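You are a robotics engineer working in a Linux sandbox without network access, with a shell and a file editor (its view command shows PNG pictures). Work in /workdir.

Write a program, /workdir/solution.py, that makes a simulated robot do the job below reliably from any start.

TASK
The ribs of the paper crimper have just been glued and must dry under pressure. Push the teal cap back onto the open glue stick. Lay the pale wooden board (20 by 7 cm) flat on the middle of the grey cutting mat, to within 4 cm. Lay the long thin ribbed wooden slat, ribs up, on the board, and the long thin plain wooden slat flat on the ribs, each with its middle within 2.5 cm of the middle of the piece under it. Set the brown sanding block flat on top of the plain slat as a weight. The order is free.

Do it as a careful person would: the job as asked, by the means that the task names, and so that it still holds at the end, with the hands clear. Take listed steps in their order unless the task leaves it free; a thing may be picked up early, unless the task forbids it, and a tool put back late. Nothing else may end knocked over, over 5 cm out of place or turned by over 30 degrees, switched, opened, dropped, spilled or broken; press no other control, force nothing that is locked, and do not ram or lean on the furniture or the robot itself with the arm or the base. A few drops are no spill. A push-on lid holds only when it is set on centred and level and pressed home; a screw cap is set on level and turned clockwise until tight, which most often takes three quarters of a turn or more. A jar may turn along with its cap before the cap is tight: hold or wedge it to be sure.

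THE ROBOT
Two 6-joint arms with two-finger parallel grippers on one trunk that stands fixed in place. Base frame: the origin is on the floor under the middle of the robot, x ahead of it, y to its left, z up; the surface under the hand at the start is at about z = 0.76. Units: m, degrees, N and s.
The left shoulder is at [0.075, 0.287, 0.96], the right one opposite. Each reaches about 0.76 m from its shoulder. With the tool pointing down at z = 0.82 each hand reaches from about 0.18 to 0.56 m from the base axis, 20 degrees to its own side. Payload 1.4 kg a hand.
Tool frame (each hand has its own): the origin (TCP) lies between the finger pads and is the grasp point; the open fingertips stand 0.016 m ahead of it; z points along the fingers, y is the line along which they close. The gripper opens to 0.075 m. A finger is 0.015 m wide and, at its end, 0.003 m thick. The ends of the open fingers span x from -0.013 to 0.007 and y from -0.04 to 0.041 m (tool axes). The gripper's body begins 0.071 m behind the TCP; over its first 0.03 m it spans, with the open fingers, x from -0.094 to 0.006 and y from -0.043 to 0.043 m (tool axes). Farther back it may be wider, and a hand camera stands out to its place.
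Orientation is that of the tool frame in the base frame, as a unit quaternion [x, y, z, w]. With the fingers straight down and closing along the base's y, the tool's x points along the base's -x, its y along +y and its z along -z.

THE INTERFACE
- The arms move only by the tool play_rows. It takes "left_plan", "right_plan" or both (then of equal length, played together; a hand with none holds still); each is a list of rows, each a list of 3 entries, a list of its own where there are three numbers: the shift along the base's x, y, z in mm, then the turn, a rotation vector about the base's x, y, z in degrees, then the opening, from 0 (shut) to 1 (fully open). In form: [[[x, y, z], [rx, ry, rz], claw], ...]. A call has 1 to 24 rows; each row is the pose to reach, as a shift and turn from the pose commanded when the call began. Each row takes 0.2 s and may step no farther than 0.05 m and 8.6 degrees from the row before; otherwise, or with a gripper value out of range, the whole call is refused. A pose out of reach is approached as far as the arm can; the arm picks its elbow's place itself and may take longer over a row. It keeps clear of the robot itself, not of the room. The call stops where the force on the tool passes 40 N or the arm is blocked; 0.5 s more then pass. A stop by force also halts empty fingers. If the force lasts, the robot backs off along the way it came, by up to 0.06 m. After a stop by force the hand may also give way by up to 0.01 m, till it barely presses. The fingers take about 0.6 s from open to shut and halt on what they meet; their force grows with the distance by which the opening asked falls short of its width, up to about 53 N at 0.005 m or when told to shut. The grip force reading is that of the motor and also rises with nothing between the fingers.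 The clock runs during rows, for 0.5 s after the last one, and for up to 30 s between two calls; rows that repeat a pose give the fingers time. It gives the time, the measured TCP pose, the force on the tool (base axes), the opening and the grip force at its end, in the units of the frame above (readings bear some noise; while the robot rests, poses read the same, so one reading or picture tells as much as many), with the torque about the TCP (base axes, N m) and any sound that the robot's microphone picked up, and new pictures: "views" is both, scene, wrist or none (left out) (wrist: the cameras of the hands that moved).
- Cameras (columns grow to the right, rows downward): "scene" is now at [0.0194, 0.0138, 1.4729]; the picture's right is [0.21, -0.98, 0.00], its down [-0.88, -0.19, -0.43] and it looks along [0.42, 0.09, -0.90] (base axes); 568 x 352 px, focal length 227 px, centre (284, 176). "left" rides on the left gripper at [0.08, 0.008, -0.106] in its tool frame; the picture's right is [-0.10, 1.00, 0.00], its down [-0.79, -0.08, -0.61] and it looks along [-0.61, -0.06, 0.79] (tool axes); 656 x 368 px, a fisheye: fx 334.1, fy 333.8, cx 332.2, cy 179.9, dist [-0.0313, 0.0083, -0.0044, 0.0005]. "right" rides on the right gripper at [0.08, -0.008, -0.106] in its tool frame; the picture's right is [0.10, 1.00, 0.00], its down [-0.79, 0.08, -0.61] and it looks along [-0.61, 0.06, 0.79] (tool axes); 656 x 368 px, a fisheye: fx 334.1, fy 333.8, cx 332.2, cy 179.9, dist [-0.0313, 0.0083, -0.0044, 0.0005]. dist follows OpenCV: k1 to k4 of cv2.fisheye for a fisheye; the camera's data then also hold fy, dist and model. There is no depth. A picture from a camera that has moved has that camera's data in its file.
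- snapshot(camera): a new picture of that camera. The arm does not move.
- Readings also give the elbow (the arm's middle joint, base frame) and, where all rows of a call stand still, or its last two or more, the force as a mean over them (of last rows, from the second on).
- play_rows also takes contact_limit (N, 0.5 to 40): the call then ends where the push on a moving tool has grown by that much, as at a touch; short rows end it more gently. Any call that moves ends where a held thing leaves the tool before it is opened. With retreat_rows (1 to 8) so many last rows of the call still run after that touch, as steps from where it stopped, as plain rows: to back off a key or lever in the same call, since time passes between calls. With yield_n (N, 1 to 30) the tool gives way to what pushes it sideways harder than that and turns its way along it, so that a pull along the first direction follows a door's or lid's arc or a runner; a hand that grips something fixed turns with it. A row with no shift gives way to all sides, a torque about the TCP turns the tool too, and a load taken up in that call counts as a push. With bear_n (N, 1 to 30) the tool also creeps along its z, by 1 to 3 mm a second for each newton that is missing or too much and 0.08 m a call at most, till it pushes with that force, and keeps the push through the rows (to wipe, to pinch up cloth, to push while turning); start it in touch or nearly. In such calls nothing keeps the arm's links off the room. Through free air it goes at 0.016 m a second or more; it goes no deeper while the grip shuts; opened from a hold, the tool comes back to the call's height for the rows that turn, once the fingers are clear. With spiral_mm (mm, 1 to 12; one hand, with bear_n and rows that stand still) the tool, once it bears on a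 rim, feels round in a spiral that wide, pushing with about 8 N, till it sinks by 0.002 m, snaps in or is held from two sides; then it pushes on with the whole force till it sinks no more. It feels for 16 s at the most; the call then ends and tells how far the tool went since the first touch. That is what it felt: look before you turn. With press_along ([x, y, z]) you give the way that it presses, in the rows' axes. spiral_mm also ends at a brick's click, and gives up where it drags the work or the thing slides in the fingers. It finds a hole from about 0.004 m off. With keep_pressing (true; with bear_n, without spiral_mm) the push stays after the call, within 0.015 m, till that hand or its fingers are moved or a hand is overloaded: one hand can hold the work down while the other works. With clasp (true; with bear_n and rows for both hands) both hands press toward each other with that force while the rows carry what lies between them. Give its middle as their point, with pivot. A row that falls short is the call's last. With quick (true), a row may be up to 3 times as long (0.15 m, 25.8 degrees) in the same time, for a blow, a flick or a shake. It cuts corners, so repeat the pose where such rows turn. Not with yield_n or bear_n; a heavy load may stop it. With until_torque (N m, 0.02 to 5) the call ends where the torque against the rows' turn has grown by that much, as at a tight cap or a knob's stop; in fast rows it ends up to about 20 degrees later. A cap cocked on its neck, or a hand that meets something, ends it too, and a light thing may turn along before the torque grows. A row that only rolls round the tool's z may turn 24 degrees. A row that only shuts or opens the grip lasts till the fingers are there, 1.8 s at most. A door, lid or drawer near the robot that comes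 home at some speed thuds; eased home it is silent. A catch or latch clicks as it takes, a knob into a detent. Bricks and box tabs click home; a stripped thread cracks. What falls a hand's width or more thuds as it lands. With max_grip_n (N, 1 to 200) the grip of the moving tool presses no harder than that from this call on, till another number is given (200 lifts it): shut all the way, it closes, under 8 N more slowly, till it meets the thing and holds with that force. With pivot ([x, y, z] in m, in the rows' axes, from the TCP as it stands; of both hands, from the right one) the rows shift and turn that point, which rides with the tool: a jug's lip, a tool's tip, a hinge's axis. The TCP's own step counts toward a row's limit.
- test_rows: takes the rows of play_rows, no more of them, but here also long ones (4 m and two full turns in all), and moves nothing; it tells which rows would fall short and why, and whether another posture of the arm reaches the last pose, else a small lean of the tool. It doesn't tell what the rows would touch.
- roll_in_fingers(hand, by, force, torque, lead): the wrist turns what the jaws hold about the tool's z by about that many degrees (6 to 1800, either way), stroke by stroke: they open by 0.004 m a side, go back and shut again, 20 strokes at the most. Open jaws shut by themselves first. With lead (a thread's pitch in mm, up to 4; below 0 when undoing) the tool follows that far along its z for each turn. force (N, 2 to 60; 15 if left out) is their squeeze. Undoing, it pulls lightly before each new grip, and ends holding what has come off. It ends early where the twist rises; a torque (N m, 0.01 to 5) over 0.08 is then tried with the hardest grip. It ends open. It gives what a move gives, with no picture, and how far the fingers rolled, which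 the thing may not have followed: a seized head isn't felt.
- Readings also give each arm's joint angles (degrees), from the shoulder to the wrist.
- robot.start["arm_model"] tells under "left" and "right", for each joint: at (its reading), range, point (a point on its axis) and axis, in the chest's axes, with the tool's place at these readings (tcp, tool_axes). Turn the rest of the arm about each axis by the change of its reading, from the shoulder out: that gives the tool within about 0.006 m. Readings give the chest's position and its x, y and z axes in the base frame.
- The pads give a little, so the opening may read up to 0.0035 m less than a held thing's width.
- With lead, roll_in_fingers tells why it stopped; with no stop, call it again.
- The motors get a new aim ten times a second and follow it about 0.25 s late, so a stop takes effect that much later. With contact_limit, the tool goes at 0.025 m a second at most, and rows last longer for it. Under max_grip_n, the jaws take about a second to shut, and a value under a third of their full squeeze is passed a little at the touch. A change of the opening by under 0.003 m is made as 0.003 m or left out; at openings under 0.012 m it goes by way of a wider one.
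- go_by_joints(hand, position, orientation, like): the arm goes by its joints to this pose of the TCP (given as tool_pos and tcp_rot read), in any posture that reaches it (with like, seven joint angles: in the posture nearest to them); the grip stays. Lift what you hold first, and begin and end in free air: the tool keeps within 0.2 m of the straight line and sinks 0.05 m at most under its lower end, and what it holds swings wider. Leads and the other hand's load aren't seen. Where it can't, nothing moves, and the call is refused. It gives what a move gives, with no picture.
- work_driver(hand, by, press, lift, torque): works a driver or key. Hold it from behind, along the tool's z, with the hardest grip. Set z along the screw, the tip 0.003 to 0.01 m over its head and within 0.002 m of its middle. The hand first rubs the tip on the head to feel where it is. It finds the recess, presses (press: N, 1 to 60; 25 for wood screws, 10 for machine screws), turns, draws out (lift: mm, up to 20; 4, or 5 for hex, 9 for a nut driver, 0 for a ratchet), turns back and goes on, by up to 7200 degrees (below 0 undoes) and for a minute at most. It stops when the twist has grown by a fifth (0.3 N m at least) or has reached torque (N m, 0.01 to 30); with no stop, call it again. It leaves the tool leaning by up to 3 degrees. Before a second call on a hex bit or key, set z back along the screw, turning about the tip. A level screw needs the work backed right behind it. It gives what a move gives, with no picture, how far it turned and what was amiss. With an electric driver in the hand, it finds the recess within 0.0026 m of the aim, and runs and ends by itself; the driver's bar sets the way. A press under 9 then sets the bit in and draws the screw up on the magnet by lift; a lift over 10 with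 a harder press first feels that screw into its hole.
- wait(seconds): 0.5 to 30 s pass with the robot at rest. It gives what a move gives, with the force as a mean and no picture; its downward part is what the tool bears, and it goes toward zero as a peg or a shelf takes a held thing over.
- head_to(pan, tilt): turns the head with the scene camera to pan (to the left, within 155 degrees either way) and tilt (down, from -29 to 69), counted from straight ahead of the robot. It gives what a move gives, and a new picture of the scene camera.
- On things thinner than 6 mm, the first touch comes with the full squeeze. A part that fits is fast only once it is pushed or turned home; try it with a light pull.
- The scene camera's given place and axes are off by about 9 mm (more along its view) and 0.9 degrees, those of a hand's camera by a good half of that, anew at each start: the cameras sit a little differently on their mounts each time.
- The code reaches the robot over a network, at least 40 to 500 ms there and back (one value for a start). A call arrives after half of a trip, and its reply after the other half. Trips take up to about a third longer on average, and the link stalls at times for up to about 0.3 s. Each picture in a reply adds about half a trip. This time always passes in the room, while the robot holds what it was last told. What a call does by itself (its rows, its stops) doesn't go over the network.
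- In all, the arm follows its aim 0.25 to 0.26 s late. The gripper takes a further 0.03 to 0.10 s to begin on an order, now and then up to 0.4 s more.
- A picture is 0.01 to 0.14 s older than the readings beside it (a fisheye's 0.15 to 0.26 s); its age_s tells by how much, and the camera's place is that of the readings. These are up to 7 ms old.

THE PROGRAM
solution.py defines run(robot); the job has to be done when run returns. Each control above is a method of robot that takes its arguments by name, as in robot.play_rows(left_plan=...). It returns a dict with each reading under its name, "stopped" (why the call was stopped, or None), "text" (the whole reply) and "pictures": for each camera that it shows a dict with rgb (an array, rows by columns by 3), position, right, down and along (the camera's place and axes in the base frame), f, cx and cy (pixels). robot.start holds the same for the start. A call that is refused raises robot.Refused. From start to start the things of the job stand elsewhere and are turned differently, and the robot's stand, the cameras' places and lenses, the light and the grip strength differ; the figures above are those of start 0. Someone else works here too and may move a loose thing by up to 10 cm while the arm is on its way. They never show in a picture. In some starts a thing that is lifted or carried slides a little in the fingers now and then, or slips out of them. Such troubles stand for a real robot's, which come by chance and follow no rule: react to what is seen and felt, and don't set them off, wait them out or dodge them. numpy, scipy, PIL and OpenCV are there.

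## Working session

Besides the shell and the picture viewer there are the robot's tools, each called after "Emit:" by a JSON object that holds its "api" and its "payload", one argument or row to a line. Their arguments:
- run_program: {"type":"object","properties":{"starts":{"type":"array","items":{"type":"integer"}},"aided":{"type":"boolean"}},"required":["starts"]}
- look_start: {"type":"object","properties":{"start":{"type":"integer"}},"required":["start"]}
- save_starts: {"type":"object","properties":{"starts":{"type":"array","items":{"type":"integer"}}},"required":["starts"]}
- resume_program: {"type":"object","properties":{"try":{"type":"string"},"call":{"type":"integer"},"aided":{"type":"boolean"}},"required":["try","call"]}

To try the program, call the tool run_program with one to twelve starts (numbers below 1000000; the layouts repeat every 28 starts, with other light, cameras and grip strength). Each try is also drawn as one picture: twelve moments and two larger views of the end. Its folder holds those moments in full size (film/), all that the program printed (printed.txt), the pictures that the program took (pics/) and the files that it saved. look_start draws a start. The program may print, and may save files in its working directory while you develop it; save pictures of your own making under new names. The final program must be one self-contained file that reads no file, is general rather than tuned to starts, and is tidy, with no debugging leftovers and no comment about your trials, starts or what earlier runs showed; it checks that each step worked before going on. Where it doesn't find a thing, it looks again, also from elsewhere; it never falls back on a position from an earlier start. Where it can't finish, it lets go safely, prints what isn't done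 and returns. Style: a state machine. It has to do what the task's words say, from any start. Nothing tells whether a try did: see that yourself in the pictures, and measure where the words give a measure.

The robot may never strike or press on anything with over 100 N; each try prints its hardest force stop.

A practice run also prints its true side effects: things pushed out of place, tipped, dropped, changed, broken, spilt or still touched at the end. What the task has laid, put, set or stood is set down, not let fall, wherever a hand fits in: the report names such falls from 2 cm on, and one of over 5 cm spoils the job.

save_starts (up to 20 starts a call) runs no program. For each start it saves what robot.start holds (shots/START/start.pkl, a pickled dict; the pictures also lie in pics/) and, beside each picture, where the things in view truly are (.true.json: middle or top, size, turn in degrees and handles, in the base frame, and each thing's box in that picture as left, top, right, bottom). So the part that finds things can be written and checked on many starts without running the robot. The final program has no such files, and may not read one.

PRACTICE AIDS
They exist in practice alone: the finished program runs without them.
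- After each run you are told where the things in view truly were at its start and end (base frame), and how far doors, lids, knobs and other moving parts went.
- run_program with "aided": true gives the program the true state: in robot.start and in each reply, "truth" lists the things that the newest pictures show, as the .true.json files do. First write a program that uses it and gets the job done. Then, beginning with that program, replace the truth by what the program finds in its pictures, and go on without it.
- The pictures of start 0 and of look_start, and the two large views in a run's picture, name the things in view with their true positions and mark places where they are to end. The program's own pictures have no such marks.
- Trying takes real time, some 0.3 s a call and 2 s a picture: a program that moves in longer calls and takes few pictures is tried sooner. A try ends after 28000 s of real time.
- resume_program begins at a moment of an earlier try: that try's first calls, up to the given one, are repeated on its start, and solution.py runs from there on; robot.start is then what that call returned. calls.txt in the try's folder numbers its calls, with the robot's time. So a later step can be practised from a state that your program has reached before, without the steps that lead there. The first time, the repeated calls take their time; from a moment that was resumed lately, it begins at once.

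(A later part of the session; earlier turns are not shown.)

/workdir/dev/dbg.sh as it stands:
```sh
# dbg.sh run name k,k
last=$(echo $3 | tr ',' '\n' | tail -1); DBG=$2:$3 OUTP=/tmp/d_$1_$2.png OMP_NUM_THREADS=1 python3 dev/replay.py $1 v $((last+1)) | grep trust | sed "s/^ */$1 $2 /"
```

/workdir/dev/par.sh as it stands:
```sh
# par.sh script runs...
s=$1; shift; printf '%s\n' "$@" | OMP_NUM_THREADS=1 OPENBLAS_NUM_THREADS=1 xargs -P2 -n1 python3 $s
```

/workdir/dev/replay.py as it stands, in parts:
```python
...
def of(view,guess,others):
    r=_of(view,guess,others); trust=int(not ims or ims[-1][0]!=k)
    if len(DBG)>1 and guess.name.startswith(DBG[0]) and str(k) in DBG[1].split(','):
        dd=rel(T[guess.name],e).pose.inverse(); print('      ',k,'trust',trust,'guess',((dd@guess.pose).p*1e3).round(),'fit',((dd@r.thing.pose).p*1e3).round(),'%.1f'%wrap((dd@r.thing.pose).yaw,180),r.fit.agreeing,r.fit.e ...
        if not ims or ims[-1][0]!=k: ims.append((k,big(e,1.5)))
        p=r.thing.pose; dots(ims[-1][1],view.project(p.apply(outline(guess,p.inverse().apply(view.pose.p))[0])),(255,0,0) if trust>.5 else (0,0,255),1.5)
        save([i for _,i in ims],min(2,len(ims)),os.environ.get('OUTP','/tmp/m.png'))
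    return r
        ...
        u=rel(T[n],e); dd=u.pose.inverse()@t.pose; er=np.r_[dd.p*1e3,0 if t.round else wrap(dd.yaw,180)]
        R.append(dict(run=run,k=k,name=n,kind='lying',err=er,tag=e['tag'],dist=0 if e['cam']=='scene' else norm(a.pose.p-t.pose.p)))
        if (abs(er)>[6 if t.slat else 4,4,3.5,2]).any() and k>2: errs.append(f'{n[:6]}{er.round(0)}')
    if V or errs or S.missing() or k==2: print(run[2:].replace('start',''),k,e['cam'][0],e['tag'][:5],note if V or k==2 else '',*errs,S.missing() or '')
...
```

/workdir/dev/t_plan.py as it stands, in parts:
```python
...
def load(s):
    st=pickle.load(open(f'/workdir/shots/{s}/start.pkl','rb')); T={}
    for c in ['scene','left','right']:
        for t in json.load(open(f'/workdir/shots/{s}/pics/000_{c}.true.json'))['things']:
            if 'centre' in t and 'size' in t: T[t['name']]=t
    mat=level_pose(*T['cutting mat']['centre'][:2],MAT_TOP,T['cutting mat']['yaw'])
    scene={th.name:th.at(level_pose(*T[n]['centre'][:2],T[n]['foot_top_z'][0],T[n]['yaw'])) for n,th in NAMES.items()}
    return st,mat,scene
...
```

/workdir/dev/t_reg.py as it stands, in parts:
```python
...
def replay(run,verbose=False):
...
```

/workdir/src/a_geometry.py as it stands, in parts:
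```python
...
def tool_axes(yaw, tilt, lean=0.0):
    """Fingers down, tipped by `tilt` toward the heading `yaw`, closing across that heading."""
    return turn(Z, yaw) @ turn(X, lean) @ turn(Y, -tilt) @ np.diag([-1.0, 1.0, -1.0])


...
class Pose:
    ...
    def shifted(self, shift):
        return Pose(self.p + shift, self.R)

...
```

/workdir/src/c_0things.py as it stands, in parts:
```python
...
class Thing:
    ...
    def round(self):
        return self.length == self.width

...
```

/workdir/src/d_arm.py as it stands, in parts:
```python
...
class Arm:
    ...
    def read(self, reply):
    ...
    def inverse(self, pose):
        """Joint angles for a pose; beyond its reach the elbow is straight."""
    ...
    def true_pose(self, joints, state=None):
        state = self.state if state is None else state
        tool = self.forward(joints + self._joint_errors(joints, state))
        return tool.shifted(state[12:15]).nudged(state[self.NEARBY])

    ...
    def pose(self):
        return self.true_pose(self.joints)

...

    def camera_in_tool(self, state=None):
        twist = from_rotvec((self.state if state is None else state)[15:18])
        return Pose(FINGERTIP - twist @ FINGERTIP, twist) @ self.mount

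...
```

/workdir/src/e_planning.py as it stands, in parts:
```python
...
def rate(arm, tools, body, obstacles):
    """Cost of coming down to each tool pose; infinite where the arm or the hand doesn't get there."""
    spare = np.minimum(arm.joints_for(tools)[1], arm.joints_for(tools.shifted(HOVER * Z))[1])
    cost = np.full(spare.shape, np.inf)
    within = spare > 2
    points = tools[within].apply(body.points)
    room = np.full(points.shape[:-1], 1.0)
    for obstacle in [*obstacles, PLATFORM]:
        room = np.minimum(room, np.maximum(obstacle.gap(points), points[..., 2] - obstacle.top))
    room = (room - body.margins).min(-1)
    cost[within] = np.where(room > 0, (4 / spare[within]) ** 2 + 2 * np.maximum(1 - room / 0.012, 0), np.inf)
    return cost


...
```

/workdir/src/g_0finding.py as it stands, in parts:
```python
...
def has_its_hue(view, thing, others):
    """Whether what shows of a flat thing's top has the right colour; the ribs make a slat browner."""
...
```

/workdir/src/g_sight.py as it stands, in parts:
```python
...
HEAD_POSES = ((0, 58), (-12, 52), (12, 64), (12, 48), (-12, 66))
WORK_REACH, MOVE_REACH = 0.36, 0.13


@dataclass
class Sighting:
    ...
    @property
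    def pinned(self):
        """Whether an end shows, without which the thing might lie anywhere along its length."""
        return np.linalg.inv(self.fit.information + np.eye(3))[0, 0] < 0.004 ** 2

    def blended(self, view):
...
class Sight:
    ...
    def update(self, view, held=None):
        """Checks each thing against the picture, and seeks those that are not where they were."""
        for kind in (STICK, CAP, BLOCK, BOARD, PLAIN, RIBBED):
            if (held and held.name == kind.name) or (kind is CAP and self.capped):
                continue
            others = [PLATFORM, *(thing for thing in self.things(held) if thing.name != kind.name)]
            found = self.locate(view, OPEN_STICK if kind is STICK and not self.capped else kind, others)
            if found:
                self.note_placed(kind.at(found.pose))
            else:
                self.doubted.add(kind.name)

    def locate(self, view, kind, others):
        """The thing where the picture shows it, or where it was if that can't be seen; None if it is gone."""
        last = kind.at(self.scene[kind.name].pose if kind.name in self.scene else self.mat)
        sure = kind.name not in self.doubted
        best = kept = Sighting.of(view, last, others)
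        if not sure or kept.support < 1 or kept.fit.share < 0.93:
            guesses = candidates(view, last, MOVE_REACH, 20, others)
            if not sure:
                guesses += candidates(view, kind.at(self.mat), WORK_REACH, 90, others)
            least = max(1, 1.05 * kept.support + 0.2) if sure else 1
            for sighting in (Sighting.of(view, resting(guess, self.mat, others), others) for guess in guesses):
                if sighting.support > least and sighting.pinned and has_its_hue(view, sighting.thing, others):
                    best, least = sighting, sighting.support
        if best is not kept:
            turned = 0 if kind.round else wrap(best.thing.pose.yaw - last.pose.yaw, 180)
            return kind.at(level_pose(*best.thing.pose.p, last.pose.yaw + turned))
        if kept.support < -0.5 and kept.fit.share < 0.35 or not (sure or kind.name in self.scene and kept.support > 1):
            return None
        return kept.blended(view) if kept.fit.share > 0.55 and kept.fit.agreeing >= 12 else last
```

View /tmp/m.png

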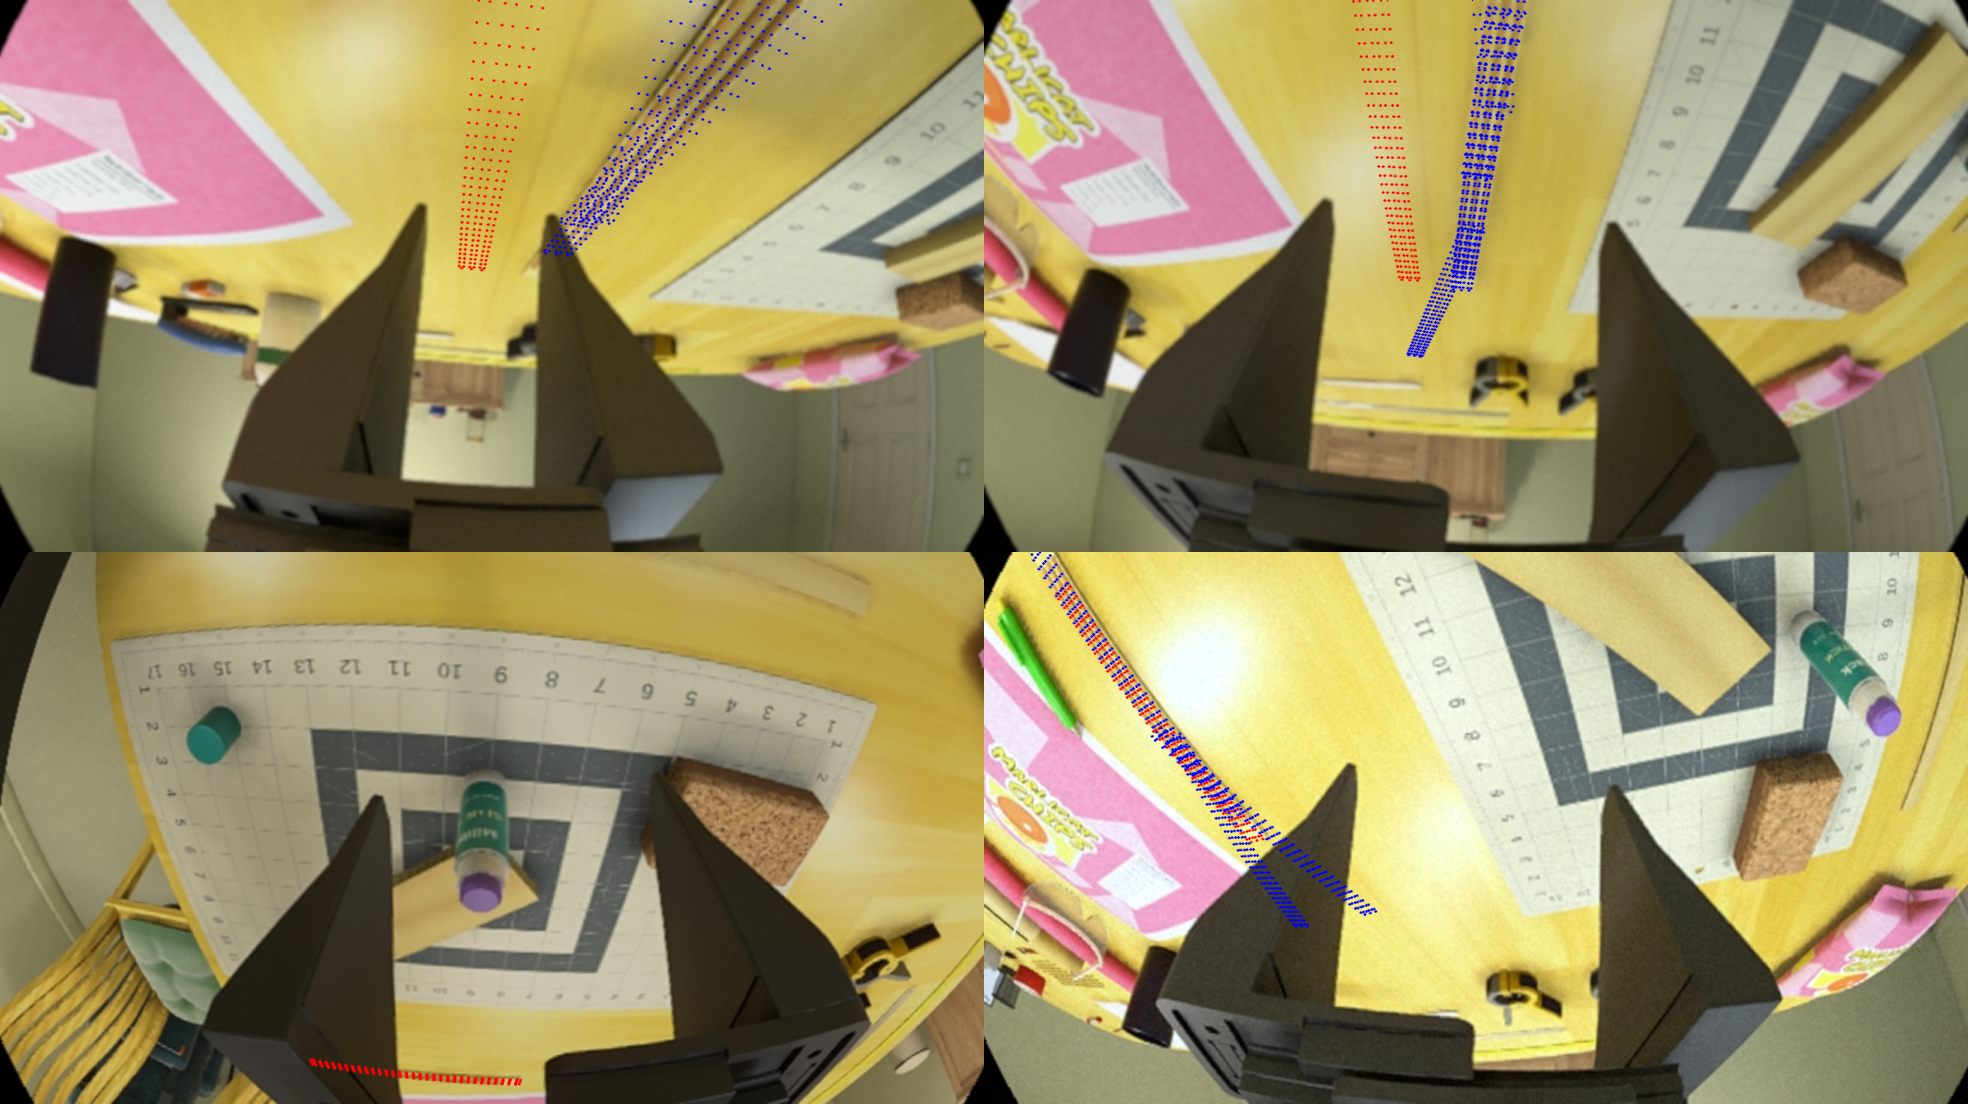

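```bash
cd /workdir && python3 - <<'EOF'
s=open('src/g_sight.py').read()
s=s.replace('''                if sighting.support > least and sighting.pinned and has_its_hue(view, sighting.thing, others):''','''                if sighting.support > least and sighting.clear and has_its_hue(view, sighting.thing, others):''')
s=s.replace('''    def pinned(self):
        """Whether an end shows, without which the thing might lie anywhere along its length."""
        return np.linalg.inv(self.fit.information + np.eye(3))[0, 0] < 0.004 ** 2
''','''    def clear(self):
        """Whether most of the outline shows, with an end, without which it might lie anywhere along its length."""
        along = np.sqrt(np.linalg.inv(self.fit.information + np.eye(3))[0, 0])
        return along < 0.004 and self.fit.share > (0.55 if self.guess.hue is CORK else 0.73)
''')
s=s.replace("others = [PLATFORM, *(thing","others = [BLIND_ZONE, *(thing")
s=s.replace("WORK_REACH, MOVE_REACH = 0.36, 0.13\n","WORK_REACH, MOVE_REACH = 0.36, 0.13\nBLIND_ZONE = replace(PLATFORM, length=PLATFORM.length + 0.06)\n")
s=s.replace("kind.name in self.scene and kept.support > 1):","kind.name in self.scene and kept.support > 1 and kept.clear):")
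open('src/g_sight.py','w').write(s)
s=open('dev/replay.py').read()
s=s.replace("r.pinned","r.clear")
s=s.replace("        R.append(dict(run=run,k=k,name=n,kind='lying'","        nxt=L[k+1] if k+1<len(L) else {}; pre=not e.get('held') and nxt.get('held') and nxt['held'][0]==n\n        R.append(dict(run=run,k=k,pre=pre,name=n,kind='lying'")
s=s.replace("if (abs(er)>[6 if t.slat else 4,4,3.5,2]).any() and k>2:","if (abs(er)>([5,3,3.5,1.5] if pre or t.bottom>.77 else [15,8,3.5,4])).any():")
open('dev/replay.py','w').write(s)
s=open('src/e_planning.py').read()
s=s.replace("for obstacle in [*obstacles, PLATFORM]:\n        room","for obstacle in [*obstacles, arm.platform()]:\n        room").replace("for obstacle in [*obstacles, PLATFORM]:\n        over","for obstacle in [*obstacles, arm.platform()]:\n        over")
open('src/e_planning.py','w').write(s)
s=open('src/d_arm.py').read()
s=s.replace('''    def camera_in_tool(''','''    def platform(self):
        """The robot's platform where this arm's own guard, which goes by the readings, takes it to be."""
        near = Pose(np.array([0.24, 0.05 * self.side, 0.85]), tool_axes(-45 * self.side, 10))
        return PLATFORM.at(PLATFORM.pose.shifted(self.true_pose(self.inverse(near)).p - near.p))

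    def camera_in_tool(''')
open('src/d_arm.py','w').write(s)
EOF
cat > dev/s_rep.py <<'EOF'
import pickle,glob,numpy as np
np.set_printoptions(precision=1,suppress=True,linewidth=200)
R=sum([pickle.load(open(f,'rb')) for f in glob.glob('/tmp/rep_*.pkl')],[])
for n in sorted({r['name'] for r in R}):
    for lab,c,key in (('pre',lambda r:r.get('pre'),'err'),('held0',lambda r:r['kind']=='held','err0'),('held',lambda r:r['kind']=='held','err')):
        E=np.array([r[key] for r in R if r['name']==n and c(r)])
        if len(E): print(f'{n:14s}{lab:6s}{len(E):3d} mean',E.mean(0),'p50',np.median(abs(E),0),'p90',np.percentile(abs(E),90,0),'max',abs(E).max(0))
    E=np.array([r['err'] for r in R if r['name']==n and r['kind']=='lying' and r['tag']=='press_cap'])
    if n=='glue stick': print('   at press',np.median(abs(E),0),abs(E).max(0))
print([(r['run'][2:],r['k'],r['name'][:5],r['err0'].round().tolist(),r['err'].round().tolist()) for r in R if r['kind']=='held' and (abs(r['err'][:3]).max()>3 or abs(r['err0'][:3]).max()>4)])
EOF
time sh dev/par.sh dev/replay.py $(ls runs | grep -E '^01[23]') > /tmp/rep.txt; sort -s -k1,1 /tmp/rep.txt | grep -v '^01' | grep -v '^3_4 [456][0-9]' | sed 's/mat off.*\] -\?[0-9.]* //' | grep '\[' | head -70; python3 dev/s_rep.py
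```

```text
2_0 2 s surve ['ribbed slat']
2_0 3 l surve  ['ribbed slat']
2_21 35 r appro  plain [-24. -55.  -1.   0.] ['plain slat']
3_13 28 r appro  ribbed[ 14. -52.   0.   4.] ['ribbed slat']
3_19 2 s surve ribbed[22.  1.  0. -0.] 
3_19 3 l surve  ribbed[22.  1.  0. -0.] 
3_19 4 r surve  ribbed[22.  1.  0. -0.] 
3_19 5 r appro  ribbed[22.  1.  0. -0.] 
3_19 6 r appro  ribbed[22.  1.  0. -0.] 
3_19 7 r carry  ribbed[22.  1.  0. -0.] 
3_19 8 r carry  ribbed[22.  1.  0. -0.] 
3_19 9 r press  ribbed[22.  1.  0. -0.] 
3_19 10 r press  ribbed[22.  1.  0. -0.] 
3_19 11 r relea  ribbed[22.  1.  0. -0.] 
3_19 12 r relea  ribbed[22.  1.  0. -0.] 
3_19 13 l appro  ribbed[22.  1.  0. -0.] 
3_19 14 l appro  ribbed[22.  1.  0. -0.] 
3_19 15 l carry  ribbed[22.  1.  0. -0.] 
3_19 16 l carry  ribbed[22.  1.  0. -0.] 
3_19 17 l set_d  ribbed[22.  1.  0. -0.] 
3_19 18 l relea  ribbed[22.  1.  0. -0.] 
3_19 19 l relea  ribbed[22.  1.  0. -0.] 
3_19 20 r appro  ribbed[22.  1.  0. -0.] 
3_19 21 r appro  ribbed[22.  1.  0. -0.] 
3_19 22 r carry  ribbed[22.  1.  0. -0.] 
3_19 23 r carry  ribbed[22.  1.  0. -0.] 
3_19 24 r set_d  ribbed[22.  1.  0. -0.] 
3_19 25 r relea  ribbed[22.  1.  0. -0.] 
3_19 26 r relea  ribbed[21.  1.  0. -1.] 
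board         pre    15 mean [-0.1  0.1  0.  -0. ] p50 [0.2 0.6 0.  0.2] p90 [0.5 1.  0.  0.5] max [0.6 1.1 0.  0.6]
board         held0  45 mean [ 0.3 -0.1 -0.8 -0.1] p50 [0.6 0.5 0.5 0.2] p90 [1.7 1.1 3.1 0.8] max [1.9 3.7 6.1 1.1]
board         held   45 mean [-0.1 -0.1  0.2  0.1] p50 [0.4 0.5 0.5 0.3] p90 [0.8 1.1 0.8 0.5] max [2.5 3.9 5.2 0.6]
cap           pre    19 mean [0.  0.6 0.  0. ] p50 [0.3 0.6 0.  0. ] p90 [0.6 0.8 0.  0. ] max [1.1 1.1 0.  0. ]
cap           held0  76 mean [-1.4 -0.3  0.3  0. ] p50 [0.8 0.7 0.7 0. ] p90 [10.7  1.2  3.   0. ] max [13.7  1.6  4.3  0. ]
cap           held   76 mean [-1.2 -0.3  0.3  0. ] p50 [0.6 0.7 0.4 0. ] p90 [3.  1.2 1.4 0. ] max [13.7  1.6  4.8  0. ]
glue stick    pre     6 mean [0.1 0.2 0.5 0. ] p50 [0.3 0.4 0.5 0. ] p90 [0.7 0.9 0.5 0. ] max [0.8 1.1 0.5 0. ]
glue stick    held0  18 mean [ 0.5 -0.3 -2.2  0. ] p50 [0.5 0.6 0.3 0. ] p90 [ 1.9  0.8 12.2  0. ] max [ 2.3  1.2 13.1  0. ]
glue stick    held   18 mean [ 0.4 -0.5 -0.7  0. ] p50 [0.4 0.5 0.4 0. ] p90 [1.1 1.1 1.  0. ] max [ 1.7  1.1 12.3  0. ]
   at press [1.  0.8 0.5 0. ] [2.1 1.5 0.5 0. ]
plain slat    pre    14 mean [ 0.6 -0.1 -0.4 -0.1] p50 [0.6 0.4 0.5 0.2] p90 [1.  1.  0.5 0.2] max [2.8 1.4 0.5 0.3]
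plain slat    held0  42 mean [ 0.2 -0.1 -0.1 -0.1] p50 [0.5 0.5 0.4 0.2] p90 [1.6 1.1 0.9 0.5] max [3.  3.7 5.7 1.1]
plain slat    held   42 mean [ 0.2 -0.1  0.3  0.2] p50 [0.5 0.5 0.6 0.2] p90 [1.6 1.1 2.4 0.6] max [3.  3.5 5.2 0.8]
ribbed slat   pre    15 mean [-0.   0.3  0.6 -0.1] p50 [0.3 0.5 0.5 0.1] p90 [1.4 1.1 0.5 0.2] max [2.5 1.4 2.5 0.2]
ribbed slat   held0  45 mean [ 0.1 -0.4 -0.7 -0. ] p50 [0.6 0.6 0.6 0.2] p90 [3.  1.5 2.1 0.9] max [4.3 2.5 4.3 1.2]
ribbed slat   held   45 mean [ 0.1 -0.1 -0.7  0.2] p50 [0.7 0.4 0.6 0.2] p90 [1.7 1.  1.9 0.5] max [4.3 1.4 2.9 0.8]
sanding block pre    22 mean [ 0.8 -0.2  0.  -0.1] p50 [1.1 0.3 0.  0.3] p90 [1.9 0.7 0.  0.4] max [2.3 1.1 0.  0.5]
sanding block held0  66 mean [ 0.2 -0.1 -0.7 -0.1] p50 [0.6 0.4 0.7 0.3] p90 [1.5 0.9 2.2 1. ] max [2.4 1.7 7.4 1.7]
sanding block held   66 mean [-0.5 -0.1  0.5  0. ] p50 [0.5 0.3 0.5 0.2] p90 [1.1 0.8 1.1 0.4] max [1.9 1.5 1.8 1.6]
[('3_start16', 7, 'cap', [10.0, -0.0, -3.0, 0.0], [2.0, 0.0, -1.0, 0.0]), ('3_start16', 8, 'cap', [10.0, -0.0, -3.0, 0.0], [1.0, 0.0, -1.0, 0.0]), ('3_start16', 9, 'cap', [11.0, -1.0, -1.0, 0.0], [1.0, -0.0, -0.0, 0.0]), ('3_start16', 10, 'cap', [11.0, 1.0, -1.0, 0.0], [1.0, 1.0, -0.0, 0.0]), ('3_start16', 15, 'glue ', [2.0, -1.0, -12.0, 0.0], [2.0, -1.0, -12.0, 0.0]), ('3_start16', 16, 'glue ', [1.0, -0.0, -13.0, 0.0], [-0.0, -1.0, 1.0, 0.0]), ('3_start16', 17, 'glue ', [2.0, -0.0, -12.0, 0.0], [0.0, -0.0, 2.0, 0.0]), ('3_start16', 30, 'board', [1.0, -0.0, -5.0, 0.0], [1.0, -0.0, 1.0, 0.0]), ('3_start16', 31, 'board', [2.0, -0.0, -5.0, 0.0], [1.0, -0.0, 0.0, 0.0]), ('3_start16', 32, 'board', [2.0, -0.0, -6.0, 0.0], [1.0, -1.0, -0.0, -0.0]), ('3_start16', 37, 'ribbe', [-4.0, -2.0, -3.0, -0.0], [-4.0, -1.0, -2.0, -0.0]), ('3_start16', 39, 'ribbe', [-2.0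, 0.0, -4.0, -0.0], [-0.0, 1.0, -3.0, 0.0]), ('3_start16', 46, 'plain', [3.0, -0.0, -1.0, 1.0], [3.0, -1.0, -0.0, 1.0]), ('3_start16', 52, 'sandi', [0.0, -0.0, -7.0, 1.0], [-0.0, 0.0, 1.0, 0.0]), ('3_start16', 53, 'sandi', [0.0, 0.0, -7.0, 0.0], [-0.0, 0.0, 0.0, -0.0]), ('2_start0', 16, 'board', [-2.0, -4.0, -6.0, 0.0], [-2.0, -4.0, -5.0, 1.0]), ('3_start12', 36, 'plain', [-0.0, 1.0, -0.0, 0.0], [-0.0, 1.0, 3.0, 0.0]), ('3_start12', 37, 'plain', [-1.0, -0.0, -0.0, 0.0], [-1.0, 0.0, 3.0, 0.0]), ('3_start12', 38, 'plain', [-0.0, -0.0, -0.0, -0.0], [-0.0, -0.0, 3.0, -0.0]), ('3_start6', 44, 'sandi', [0.0, -1.0, -5.0, 0.0], [1.0, -1.0, -2.0, 0.0]), ('3_start6', 45, 'sandi', [-0.0, 0.0, -5.0, 0.0], [-0.0, -0.0, -1.0, 0.0]), ('2_start14', 30, 'plain', [-2.0, 4.0, -6.0, 0.0], [-2.0, 4.0, -5.0, 0.0]), ('3_start4', 7, 'cap', [-14.0, -1.0, 1.0, 0.0], [-14.0, -1.0, 1.0, 0.0]), ('3_start4', 8, 'cap', [-14.0, -1.0, 1.0, 0.0], [-14.0, -1.0, 1.0, 0.0]), ('3_start4', 9, 'cap', [-13.0, -1.0, -3.0, 0.0], [-13.0, -1.0, -3.0, 0.0]), ('3_start4', 10, 'cap', [-13.0, 0.0, -3.0, 0.0], [-13.0, 0.0, -3.0, 0.0]), ('3_start4', 21, 'cap', [-8.0, -1.0, 0.0, 0.0], [-8.0, -1.0, 0.0, 0.0]), ('3_start4', 22, 'cap', [-8.0, -1.0, 1.0, 0.0], [-5.0, -1.0, 5.0, 0.0]), ('3_start4', 23, 'cap', [-7.0, -1.0, -1.0, 0.0], [-5.0, -1.0, 4.0, 0.0]), ('3_start4', 24, 'cap', [-8.0, -1.0, -2.0, 0.0], [-3.0, -1.0, 2.0, 0.0]), ('3_start4', 30, 'cap', [-7.0, -1.0, 0.0, 0.0], [-2.0, -1.0, 2.0, 0.0]), ('3_start4', 31, 'cap', [-6.0, -1.0, 0.0, 0.0], [-1.0, -1.0, 2.0, 0.0]), ('3_start4', 32, 'cap', [-6.0, -1.0, -1.0, 0.0], [-1.0, -1.0, 1.0, 0.0]), ('3_start4', 33, 'cap', [-6.0, -1.0, -1.0, 0.0], [-1.0, -1.0, 1.0, 0.0]), ('3_start4', 39, 'cap', [-12.0, -0.0, 0.0, 0.0], [-1.0, 0.0, 1.0, 0.0]), ('3_start4', 40, 'cap', [-12.0, -0.0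, -0.0, 0.0], [-1.0, -0.0, 1.0, 0.0]), ('3_start4', 41, 'cap', [-11.0, -1.0, -3.0, 0.0], [-0.0, -1.0, 0.0, 0.0]), ('3_start4', 42, 'cap', [-11.0, -1.0, -3.0, 0.0], [-0.0, -1.0, 1.0, 0.0]), ('3_start13', 9, 'cap', [-3.0, -0.0, 4.0, 0.0], [-1.0, -0.0, 1.0, 0.0]), ('3_start13', 10, 'cap', [-3.0, -1.0, 4.0, 0.0], [-0.0, -0.0, 1.0, 0.0])]
real	5m49.864s
user	11m2.688s
sys	0m15.735s
```

```bash
cd /workdir && ls -la . src dev && wc -l src/*.py && cat src/a_geometry.py src/b_camera.py
```

```text
.:
total 64
drwxr-xr-x 10 agent agent 4096 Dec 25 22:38 .
drwxr-xr-x 22 root  root  4096 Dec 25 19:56 ..
drwxr-xr-x  2 agent agent 4096 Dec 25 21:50 __pycache__
drwxr-xr-x  2 agent agent 4096 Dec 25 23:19 dev
-rw-r--r--  1 agent agent 2779 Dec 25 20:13 ik.py
-rw-r--r--  1 agent agent 1585 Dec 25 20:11 kin.py
-rw-r--r--  1 agent agent  179 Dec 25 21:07 mk_truth.sh
-rw-r--r--  1 agent agent  587 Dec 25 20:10 mont.py
drwxr-xr-x  4 agent agent 4096 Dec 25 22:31 old
drwxr-xr-x  2 agent agent 4096 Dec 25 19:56 pics
drwxr-xr-x 34 agent agent 4096 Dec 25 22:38 runs
drwxr-xr-x 30 agent agent 4096 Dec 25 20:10 shots
-rw-r--r--  1 agent agent  455 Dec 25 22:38 solution.py
drwxr-xr-x  2 agent agent 4096 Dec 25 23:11 src
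drwxr-xr-x  3 agent agent 4096 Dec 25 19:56 start0
-rw-r--r--  1 agent agent  872 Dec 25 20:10 summ.py

dev:
total 3472
drwxr-xr-x  2 agent agent    4096 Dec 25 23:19 .
drwxr-xr-x 10 agent agent    4096 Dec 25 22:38 ..
-rw-r--r--  1 agent agent     821 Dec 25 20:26 an1.py
-rw-r--r--  1 agent agent    1714 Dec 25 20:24 an2.py
-rw-r--r--  1 agent agent    1785 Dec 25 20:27 an3.py
-rw-r--r--  1 agent agent    1016 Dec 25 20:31 an4.py
-rw-r--r--  1 agent agent     699 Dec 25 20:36 an5.py
-rw-r--r--  1 agent agent    1535 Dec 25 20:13 base0.py
-rw-r--r--  1 agent agent    4154 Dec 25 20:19 base1.py
-rw-r--r--  1 agent agent     196 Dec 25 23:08 cat.py
-rw-r--r--  1 agent agent 3366875 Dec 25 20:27 d1.pkl
-rw-r--r--  1 agent agent     187 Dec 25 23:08 dbg.sh
-rw-r--r--  1 agent agent    1601 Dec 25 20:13 e1.py
-rw-r--r--  1 agent agent    1897 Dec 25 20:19 e2.py
-rw-r--r--  1 agent agent    2196 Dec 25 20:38 e3.py
-rw-r--r--  1 agent agent    1463 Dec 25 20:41 e4.py
-rw-r--r--  1 agent agent    2035 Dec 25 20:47 e5.py
-rw-r--r--  1 agent agent     551 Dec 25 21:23 e6.py
-rw-r--r--  1 agent agent     866 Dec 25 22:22 e7.py
-rw-r--r--  1 agent agent    4775 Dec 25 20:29 fing0.py
-rw-r--r--  1 agent agent    1532 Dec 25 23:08 lib.py
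-rw-r--r--  1 agent agent     124 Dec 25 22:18 par.sh
-rw-r--r--  1 agent agent     313 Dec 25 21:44 plan_all.sh
-rw-r--r--  1 agent agent    6539 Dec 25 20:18 pnp0.py
-rw-r--r--  1 agent agent    4026 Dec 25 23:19 replay.py
-rw-r--r--  1 agent agent    4134 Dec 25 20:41 rig0.py
-rw-r--r--  1 agent agent     985 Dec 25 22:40 s_fit.py
-rw-r--r--  1 agent agent     943 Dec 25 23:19 s_rep.py
-rw-r--r--  1 agent agent     858 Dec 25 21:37 show.py
-rw-r--r--  1 agent agent     656 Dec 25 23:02 t_br.py
-rw-r--r--  1 agent agent    1844 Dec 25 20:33 t_cal.py
-rw-r--r--  1 agent agent     810 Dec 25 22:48 t_cand.py
-rw-r--r--  1 agent agent    2178 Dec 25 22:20 t_col.py
-rw-r--r--  1 agent agent    1747 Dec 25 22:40 t_fit.py
-rw-r--r--  1 agent agent    2622 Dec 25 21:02 t_plan.py
-rw-r--r--  1 agent agent     977 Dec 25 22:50 t_red.py
-rw-r--r--  1 agent agent    1091 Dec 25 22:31 t_reg.py
-rw-r--r--  1 agent agent    1131 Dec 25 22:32 t_reg2.py
-rw-r--r--  1 agent agent    2005 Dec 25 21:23 tracer.py
-rw-r--r--  1 agent agent    3556 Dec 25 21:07 truth_sight.py
-rw-r--r--  1 agent agent     737 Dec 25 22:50 v_cand.py
-rw-r--r--  1 agent agent     976 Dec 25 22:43 v_fit.py
-rw-r--r--  1 agent agent    1901 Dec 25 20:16 vis0.py

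src:
total 112
drwxr-xr-x  2 agent agent  4096 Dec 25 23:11 .
drwxr-xr-x 10 agent agent  4096 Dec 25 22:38 ..
-rw-r--r--  1 agent agent  3870 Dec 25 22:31 a_geometry.py
-rw-r--r--  1 agent agent  9816 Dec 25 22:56 b_camera.py
-rw-r--r--  1 agent agent  4605 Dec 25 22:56 c_0things.py
-rw-r--r--  1 agent agent  5741 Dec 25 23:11 c_mat.py
-rw-r--r--  1 agent agent  9632 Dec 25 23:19 d_arm.py
-rw-r--r--  1 agent agent 17699 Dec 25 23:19 e_planning.py
-rw-r--r--  1 agent agent  4345 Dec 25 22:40 f_motion.py
-rw-r--r--  1 agent agent  8801 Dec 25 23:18 g_0finding.py
-rw-r--r--  1 agent agent  6619 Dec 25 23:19 g_sight.py
-rw-r--r--  1 agent agent 12168 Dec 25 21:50 h_job.py
  136 src/a_geometry.py
  202 src/b_camera.py
  115 src/c_0things.py
  109 src/c_mat.py
  183 src/d_arm.py
  350 src/e_planning.py
   92 src/f_motion.py
  165 src/g_0finding.py
  152 src/g_sight.py
  295 src/h_job.py
 1799 total
import itertools
from dataclasses import dataclass, replace
from enum import Enum, auto
from functools import cached_property

import cv2
import numpy as np
from scipy.ndimage import maximum_filter1d, uniform_filter1d
from scipy.spatial.transform import Rotation

X, Y, Z = np.eye(3)

# ---------------------------------------------------------------- geometry
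# Metres and degrees. Rotations and poses may be stacked along leading axes.


def turn(axis, degrees):
    """Rotation matrix about a unit axis."""
    x, y, z = axis
    cross = np.array([[0, -z, y], [z, 0, -x], [-y, x, 0]])
    angle = np.radians(degrees)[..., None, None]
    return np.eye(3) + np.sin(angle) * cross + (1 - np.cos(angle)) * (cross @ cross)


def from_rotvec(degrees):
    return Rotation.from_rotvec(np.radians(degrees)).as_matrix()


def to_rotvec(matrix):
    return np.degrees(Rotation.from_matrix(matrix).as_rotvec())


def transpose(matrix):
    return np.swapaxes(matrix, -1, -2)


def rotate(matrix, vector):
    return (matrix @ np.asarray(vector)[..., None])[..., 0]


def norm(vectors):
    return np.linalg.norm(vectors, axis=-1)


def unit(vectors):
    return vectors / (norm(vectors)[..., None] + 1e-12)


def heading(degrees):
    """Level unit vector."""
    return turn(Z, degrees)[..., 0]


def bearing(vector):
    return np.degrees(np.arctan2(vector[..., 1], vector[..., 0]))


def wrap(degrees, period=360):
    return (degrees + period / 2) % period - period / 2


def combinations(*values):
    """Every combination of the values, as rows."""
    return np.array(list(itertools.product(*values)), float)


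def tool_axes(yaw, tilt, lean=0.0):
    """Fingers down, tipped by `tilt` toward the heading `yaw`, closing across that heading."""
    return turn(Z, yaw) @ turn(X, lean) @ turn(Y, -tilt) @ np.diag([-1.0, 1.0, -1.0])


def tool_angles(axes):
    """Yaw, tilt and lean of a tool."""
    yaw, lean, pitch = Rotation.from_matrix(axes @ np.diag([-1.0, 1.0, -1.0])).as_euler("ZXY", degrees=True)
    return np.array([yaw, -pitch, lean])


@dataclass(frozen=True, eq=False)
class Pose:
    p: np.ndarray
    R: np.ndarray

    def __matmul__(self, other):
        return Pose(self.p + rotate(self.R, other.p), self.R @ other.R)

    def __getitem__(self, index):
        shape = np.broadcast_shapes(self.p.shape[:-1], self.R.shape[:-2])
        return Pose(np.broadcast_to(self.p, shape + (3,))[index], np.broadcast_to(self.R, shape + (3, 3))[index])

    def then(self, pose):
        """These stacked poses and one more."""
        return Pose(np.r_[self.p, [pose.p]], np.r_[self.R, [pose.R]])

    def inverse(self):
        return Pose(-rotate(transpose(self.R), self.p), transpose(self.R))

    def apply(self, points):
        return np.asarray(points) @ transpose(self.R) + (self.p if self.p.ndim == 1 else self.p[..., None, :])

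    def shifted(self, shift):
        return Pose(self.p + shift, self.R)

    def turned(self, axis, degrees):
        """Turned about one of its own axes."""
        return Pose(self.p, self.R @ turn(axis, degrees))

    def nudged(self, step):
        """Moved by a shift and a rotation vector in the parent's axes."""
        return Pose(self.p + step[..., :3], from_rotvec(step[..., 3:6]) @ self.R)

    def minus(self, other):
        return np.concatenate([self.p - other.p, to_rotvec(self.R @ transpose(other.R))], -1)

    @property
    def yaw(self):
        return bearing(self.R[..., 0])


def level_pose(x, y, z, yaw):
    return Pose(np.array([x, y, z], float), turn(Z, yaw))


def apart(a, b):
    """Level distance between two poses."""
    return norm((a.p - b.p)[..., :2])


def jacobian(function, x, steps):
    value = function(x)
    columns = [(function(x + e) - value) / h for e, h in zip(np.diag(steps), steps)]
    return value, np.stack(columns, -1)


POSE_STEPS = np.array([1e-5] * 3 + [1e-3] * 3)


# ---------------------------------------------------------------- pictures

class View:
    """One picture with its lens and its camera's pose."""

    def __init__(self, picture):
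        axes = np.array([picture["right"], picture["down"], picture["along"]]).T
        self.pose = Pose(np.array(picture["position"], float), Rotation.from_matrix(axes).as_matrix())
        self.focal = np.array([picture["f"], picture.get("fy", picture["f"])], float)
        self.centre = np.array([picture["cx"], picture["cy"]], float) - 0.5
        self.fisheye = picture.get("dist")
        self.rgb = cv2.GaussianBlur(np.asarray(picture["rgb"], np.float32), (0, 0), 0.6)
        red, green, blue = cv2.split(self.rgb)
        self.light = (red + green + blue) / 3
        self.yellow = (red + green - 2 * blue) / (red + green + 20)
        self.hidden = np.zeros(self.light.shape, np.float32)

    def balance(self, white):
        """Reckons the pixels' hues against the colour in which the mat's ground appears."""
        red, green, blue = cv2.split(self.rgb * (white.mean() / white).astype(np.float32) + 8)
        self.blue = np.log(blue / green)
        self.red = np.maximum(np.log(red / green) + 0.27 * self.blue, -0.4)
        self.contrasts = cv2.merge([self.light, 2.0 * (red - green), 1.5 * (blue - green)])
        self.likenesses = {}

    def likeness(self, hue):
        if hue not in self.likenesses:
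            red, red_spread, blue, blue_spread = hue
            self.likenesses[hue] = np.clip(2 - np.hypot((self.red - red) / red_spread, (self.blue - blue) / blue_spread), 0, 1)
        return self.likenesses[hue]

    def _distort(self, angle):
        k, square = self.fisheye, angle * angle
        return 1 + square * (k[0] + square * (k[1] + square * (k[2] + square * k[3])))

    def project(self, points, pose=None):
        pose = pose or self.pose
        local = (np.asarray(points) - pose.p) @ pose.R
        if self.fisheye is None:
            return local[..., :2] / np.maximum(local[..., 2:], 1e-3) * self.focal + self.centre
        radius = np.hypot(local[..., 0], local[..., 1]) + 1e-12
        angle = np.minimum(np.arctan2(radius, local[..., 2]), 1.6)
        return local[..., :2] * (angle * self._distort(angle) / radius)[..., None] * self.focal + self.centre

    def rays(self, pixels):
        flat = (np.asarray(pixels, float) - self.centre) / self.focal
        if self.fisheye is None:
            return unit(np.concatenate([flat, np.ones_like(flat[..., :1])], -1)) @ self.pose.R.T
        radius = np.linalg.norm(flat, axis=-1, keepdims=True) + 1e-12
        angle = radius
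        for _ in range(5):
            angle = radius / self._distort(angle)
        return np.concatenate([flat * np.sin(angle) / radius, np.cos(angle)], -1) @ self.pose.R.T

    def grain(self, point):
        """Metres that a pixel spans at this point."""
        return norm(point - self.pose.p) / self.focal[0]

    def at_height(self, pixels, z):
        """Where the pixels' rays meet a level plane."""
        rays = self.rays(pixels)
        return self.pose.p + rays * ((z - self.pose.p[2]) / np.minimum(rays[..., 2:], -1e-3))

    def sample(self, image, pixels, outside=0.0):
        shape = pixels.shape[:-1]
        count = int(np.prod(shape))
        grid = np.zeros((max(1, -(-count // 1024)) * 1024, 2), np.float32)
        grid[:count] = pixels.reshape(-1, 2)
        values = cv2.remap(image, grid.reshape(-1, 1024, 2), None, cv2.INTER_LINEAR,
                           borderMode=cv2.BORDER_CONSTANT, borderValue=(outside,) * 4)
        return values.reshape((-1,) + image.shape[2:])[:count].reshape(shape + image.shape[2:])

    def shows(self, pixels):
        return self.sample(self.hidden, pixels, outside=1.0) < 0.01

    def hide(self, outline, margin):
        """Marks the convex hull of these pixels as covered."""
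        hull = cv2.convexHull(np.clip(outline, -3000, 3000).round().astype(np.int32))
        cv2.fillConvexPoly(self.hidden, hull, 1.0)
        cv2.polylines(self.hidden, [hull], True, 1.0, 2 * margin)


def plane_grid(frame, half_x, half_y, step):
    """Points of a frame's xy plane; columns run along its x, rows along its y."""
    xs, ys = (step * np.arange(-round(half / step), round(half / step) + 1) for half in (half_x, half_y))
    x, y = np.meshgrid(xs, ys)
    return frame.apply(np.stack([x, y, np.zeros_like(x)], -1))


def image_normals(view, points, tangents, outward, pose=None):
    """Pixels of points on an edge, its normals in the picture, and pixels per mm along them."""
    pixels = view.project(points, pose)
    along = unit(view.project(points + 1e-3 * tangents, pose) - pixels)
    normals = np.stack([-along[:, 1], along[:, 0]], 1)
    scale = ((view.project(points + 1e-3 * outward, pose) - pixels) * normals).sum(1)
    return pixels, normals * np.where(scale < 0, -1, 1)[:, None], abs(scale)


class Profiles:
    """Short scan lines across expected edges."""

    STEP = 0.5
    SPAN = 4

    def __init__(self, view, pixels, normals, radius):
        self.view = view
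        offsets = np.arange(-radius - self.SPAN * self.STEP, radius + (self.SPAN + 0.5) * self.STEP, self.STEP)
        self.offsets = offsets[self.SPAN:-self.SPAN]
        line = pixels[:, None] + offsets[:, None] * normals[:, None]
        sideways = np.stack([-normals[:, 1], normals[:, 0]], 1)[:, None]
        self.grid = np.stack([line + k * sideways for k in (-1.5, 0, 1.5)])
        shown = view.shows(line)
        self.shown = self.at(shown, -4) & self.at(shown, 0) & self.at(shown, 4)

    def read(self, image):
        return self.view.sample(image, self.grid).mean(0)

    def at(self, values, shift):
        return values[:, self.SPAN + shift:values.shape[1] - self.SPAN + shift]

    def rise(self, values):
        return (self.at(values, 4) + self.at(values, 2) - self.at(values, -2) - self.at(values, -4)) / 2

    def dip(self, values):
        return np.minimum(self.at(values, 4), self.at(values, -4)) - self.at(values, 0)

    def peaks(self, response):
        """Whether each line has a peak, and how far along it that lies."""
        response = np.where(self.shown, response, 0)
        best = np.clip(response.argmax(1), 1, response.shape[1] - 2)
        before, top, after = (response[np.arange(len(best)), best + k] for k in (-1, 0, 1))
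        found = (top > 1) & (top >= np.maximum(before, after)) & (np.minimum(before, after) > 0)
        fine = np.clip((before - after) / (2 * np.minimum(before - 2 * top + after, -1e-6)), -0.5, 0.5)
        return found, self.offsets[best] + self.STEP * fine


@dataclass
class Marks:
    """Points on the edges that a picture should show."""

    pixels: callable      # from the state that is fitted
    normals: np.ndarray
    respond: callable     # from Profiles; 1 is the least response that counts
    weights: np.ndarray   # marks of less than half weight need not be found


@dataclass
class Fit:
    x: np.ndarray
    information: np.ndarray
    agreeing: int = 0
    expected: int = 0

    @property
    def share(self):
        return self.agreeing / max(self.expected, 1)


def best_step(scan, response, slope, prior, radius):
    """The step of the state that puts most marks on edges, by a random search that narrows."""
    gain = np.where(scan.shown, np.clip(response - 0.5, 0, 1.5), 0.4)
    random, steps, width = np.random.default_rng(0), np.zeros((1, len(prior))), radius / 2
    while width > 0.7:
        size = 1 + 2 * round(width * 0.4 / scan.STEP)
        soft = uniform_filter1d(maximum_filter1d(gain, size, axis=1), size, axis=1)
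        spread = np.linalg.cholesky(np.linalg.inv(prior / 2 + slope.T @ slope / len(slope) / width ** 2))
        tried = steps[:, None] + random.normal(size=(len(steps), 2000 // len(steps), len(prior))) @ spread.T
        steps = np.r_[steps, tried.reshape(-1, len(prior))]
        columns = np.rint((steps @ slope.T - scan.offsets[0]) / scan.STEP).astype(int)
        scores = np.where((columns >= 0) & (columns < soft.shape[1]), soft[np.arange(len(slope)), columns % soft.shape[1]], 0.2)
        scores = scores.sum(1) - len(slope) * 0.004 * ((steps @ prior) * steps).sum(1)
        steps, width = steps[np.argsort(-scores)[:16]], width / 1.7
    return steps[0]


def fit_edges(view, marks_at, covariance, steps, start=None, noise=1.5):
    """Finds the state, likely within `covariance` of zero, at which the marks lie on the picture's edges."""
    prior = np.linalg.inv(covariance)
    x = np.zeros(len(prior)) if start is None else start
    for radius in (None, 4, 3, 2):
        marks = marks_at(x, radius)
        if len(marks.weights) < 6:
            return Fit(x, np.zeros_like(prior))
        pixels, slope = jacobian(marks.pixels, x, steps)
        slope = (slope * marks.normals[..., None]).sum(1)
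        if radius is None:
            reach = np.clip(3.5 * np.sqrt(((slope @ covariance) * slope).sum(1)).mean(), 5, 40).round()
            scan = Profiles(view, pixels, marks.normals, 1.3 * reach // 1)
            x = x + best_step(scan, marks.respond(scan), slope, prior, reach)
            continue
        scan = Profiles(view, pixels, marks.normals, radius)
        found, offsets = scan.peaks(marks.respond(scan))
        miss = -offsets
        for cut in np.maximum(radius * np.array([1.0, 0.7, 0.5]), 1.3):
            weight = found * marks.weights * np.clip(1 - (miss / cut) ** 2, 0, 1) ** 2 / noise ** 2
            information = slope.T @ (slope * weight[:, None])
            step = -np.linalg.solve(information + prior, slope.T @ (weight * miss) + prior @ x)
            x, miss = x + step, miss + slope @ step
    counted = (marks.weights >= 0.5) & scan.shown[:, len(scan.offsets) // 2]
    return Fit(x, information, int((counted & found & (abs(miss) < 1.5)).sum()), int(counted.sum()))
```

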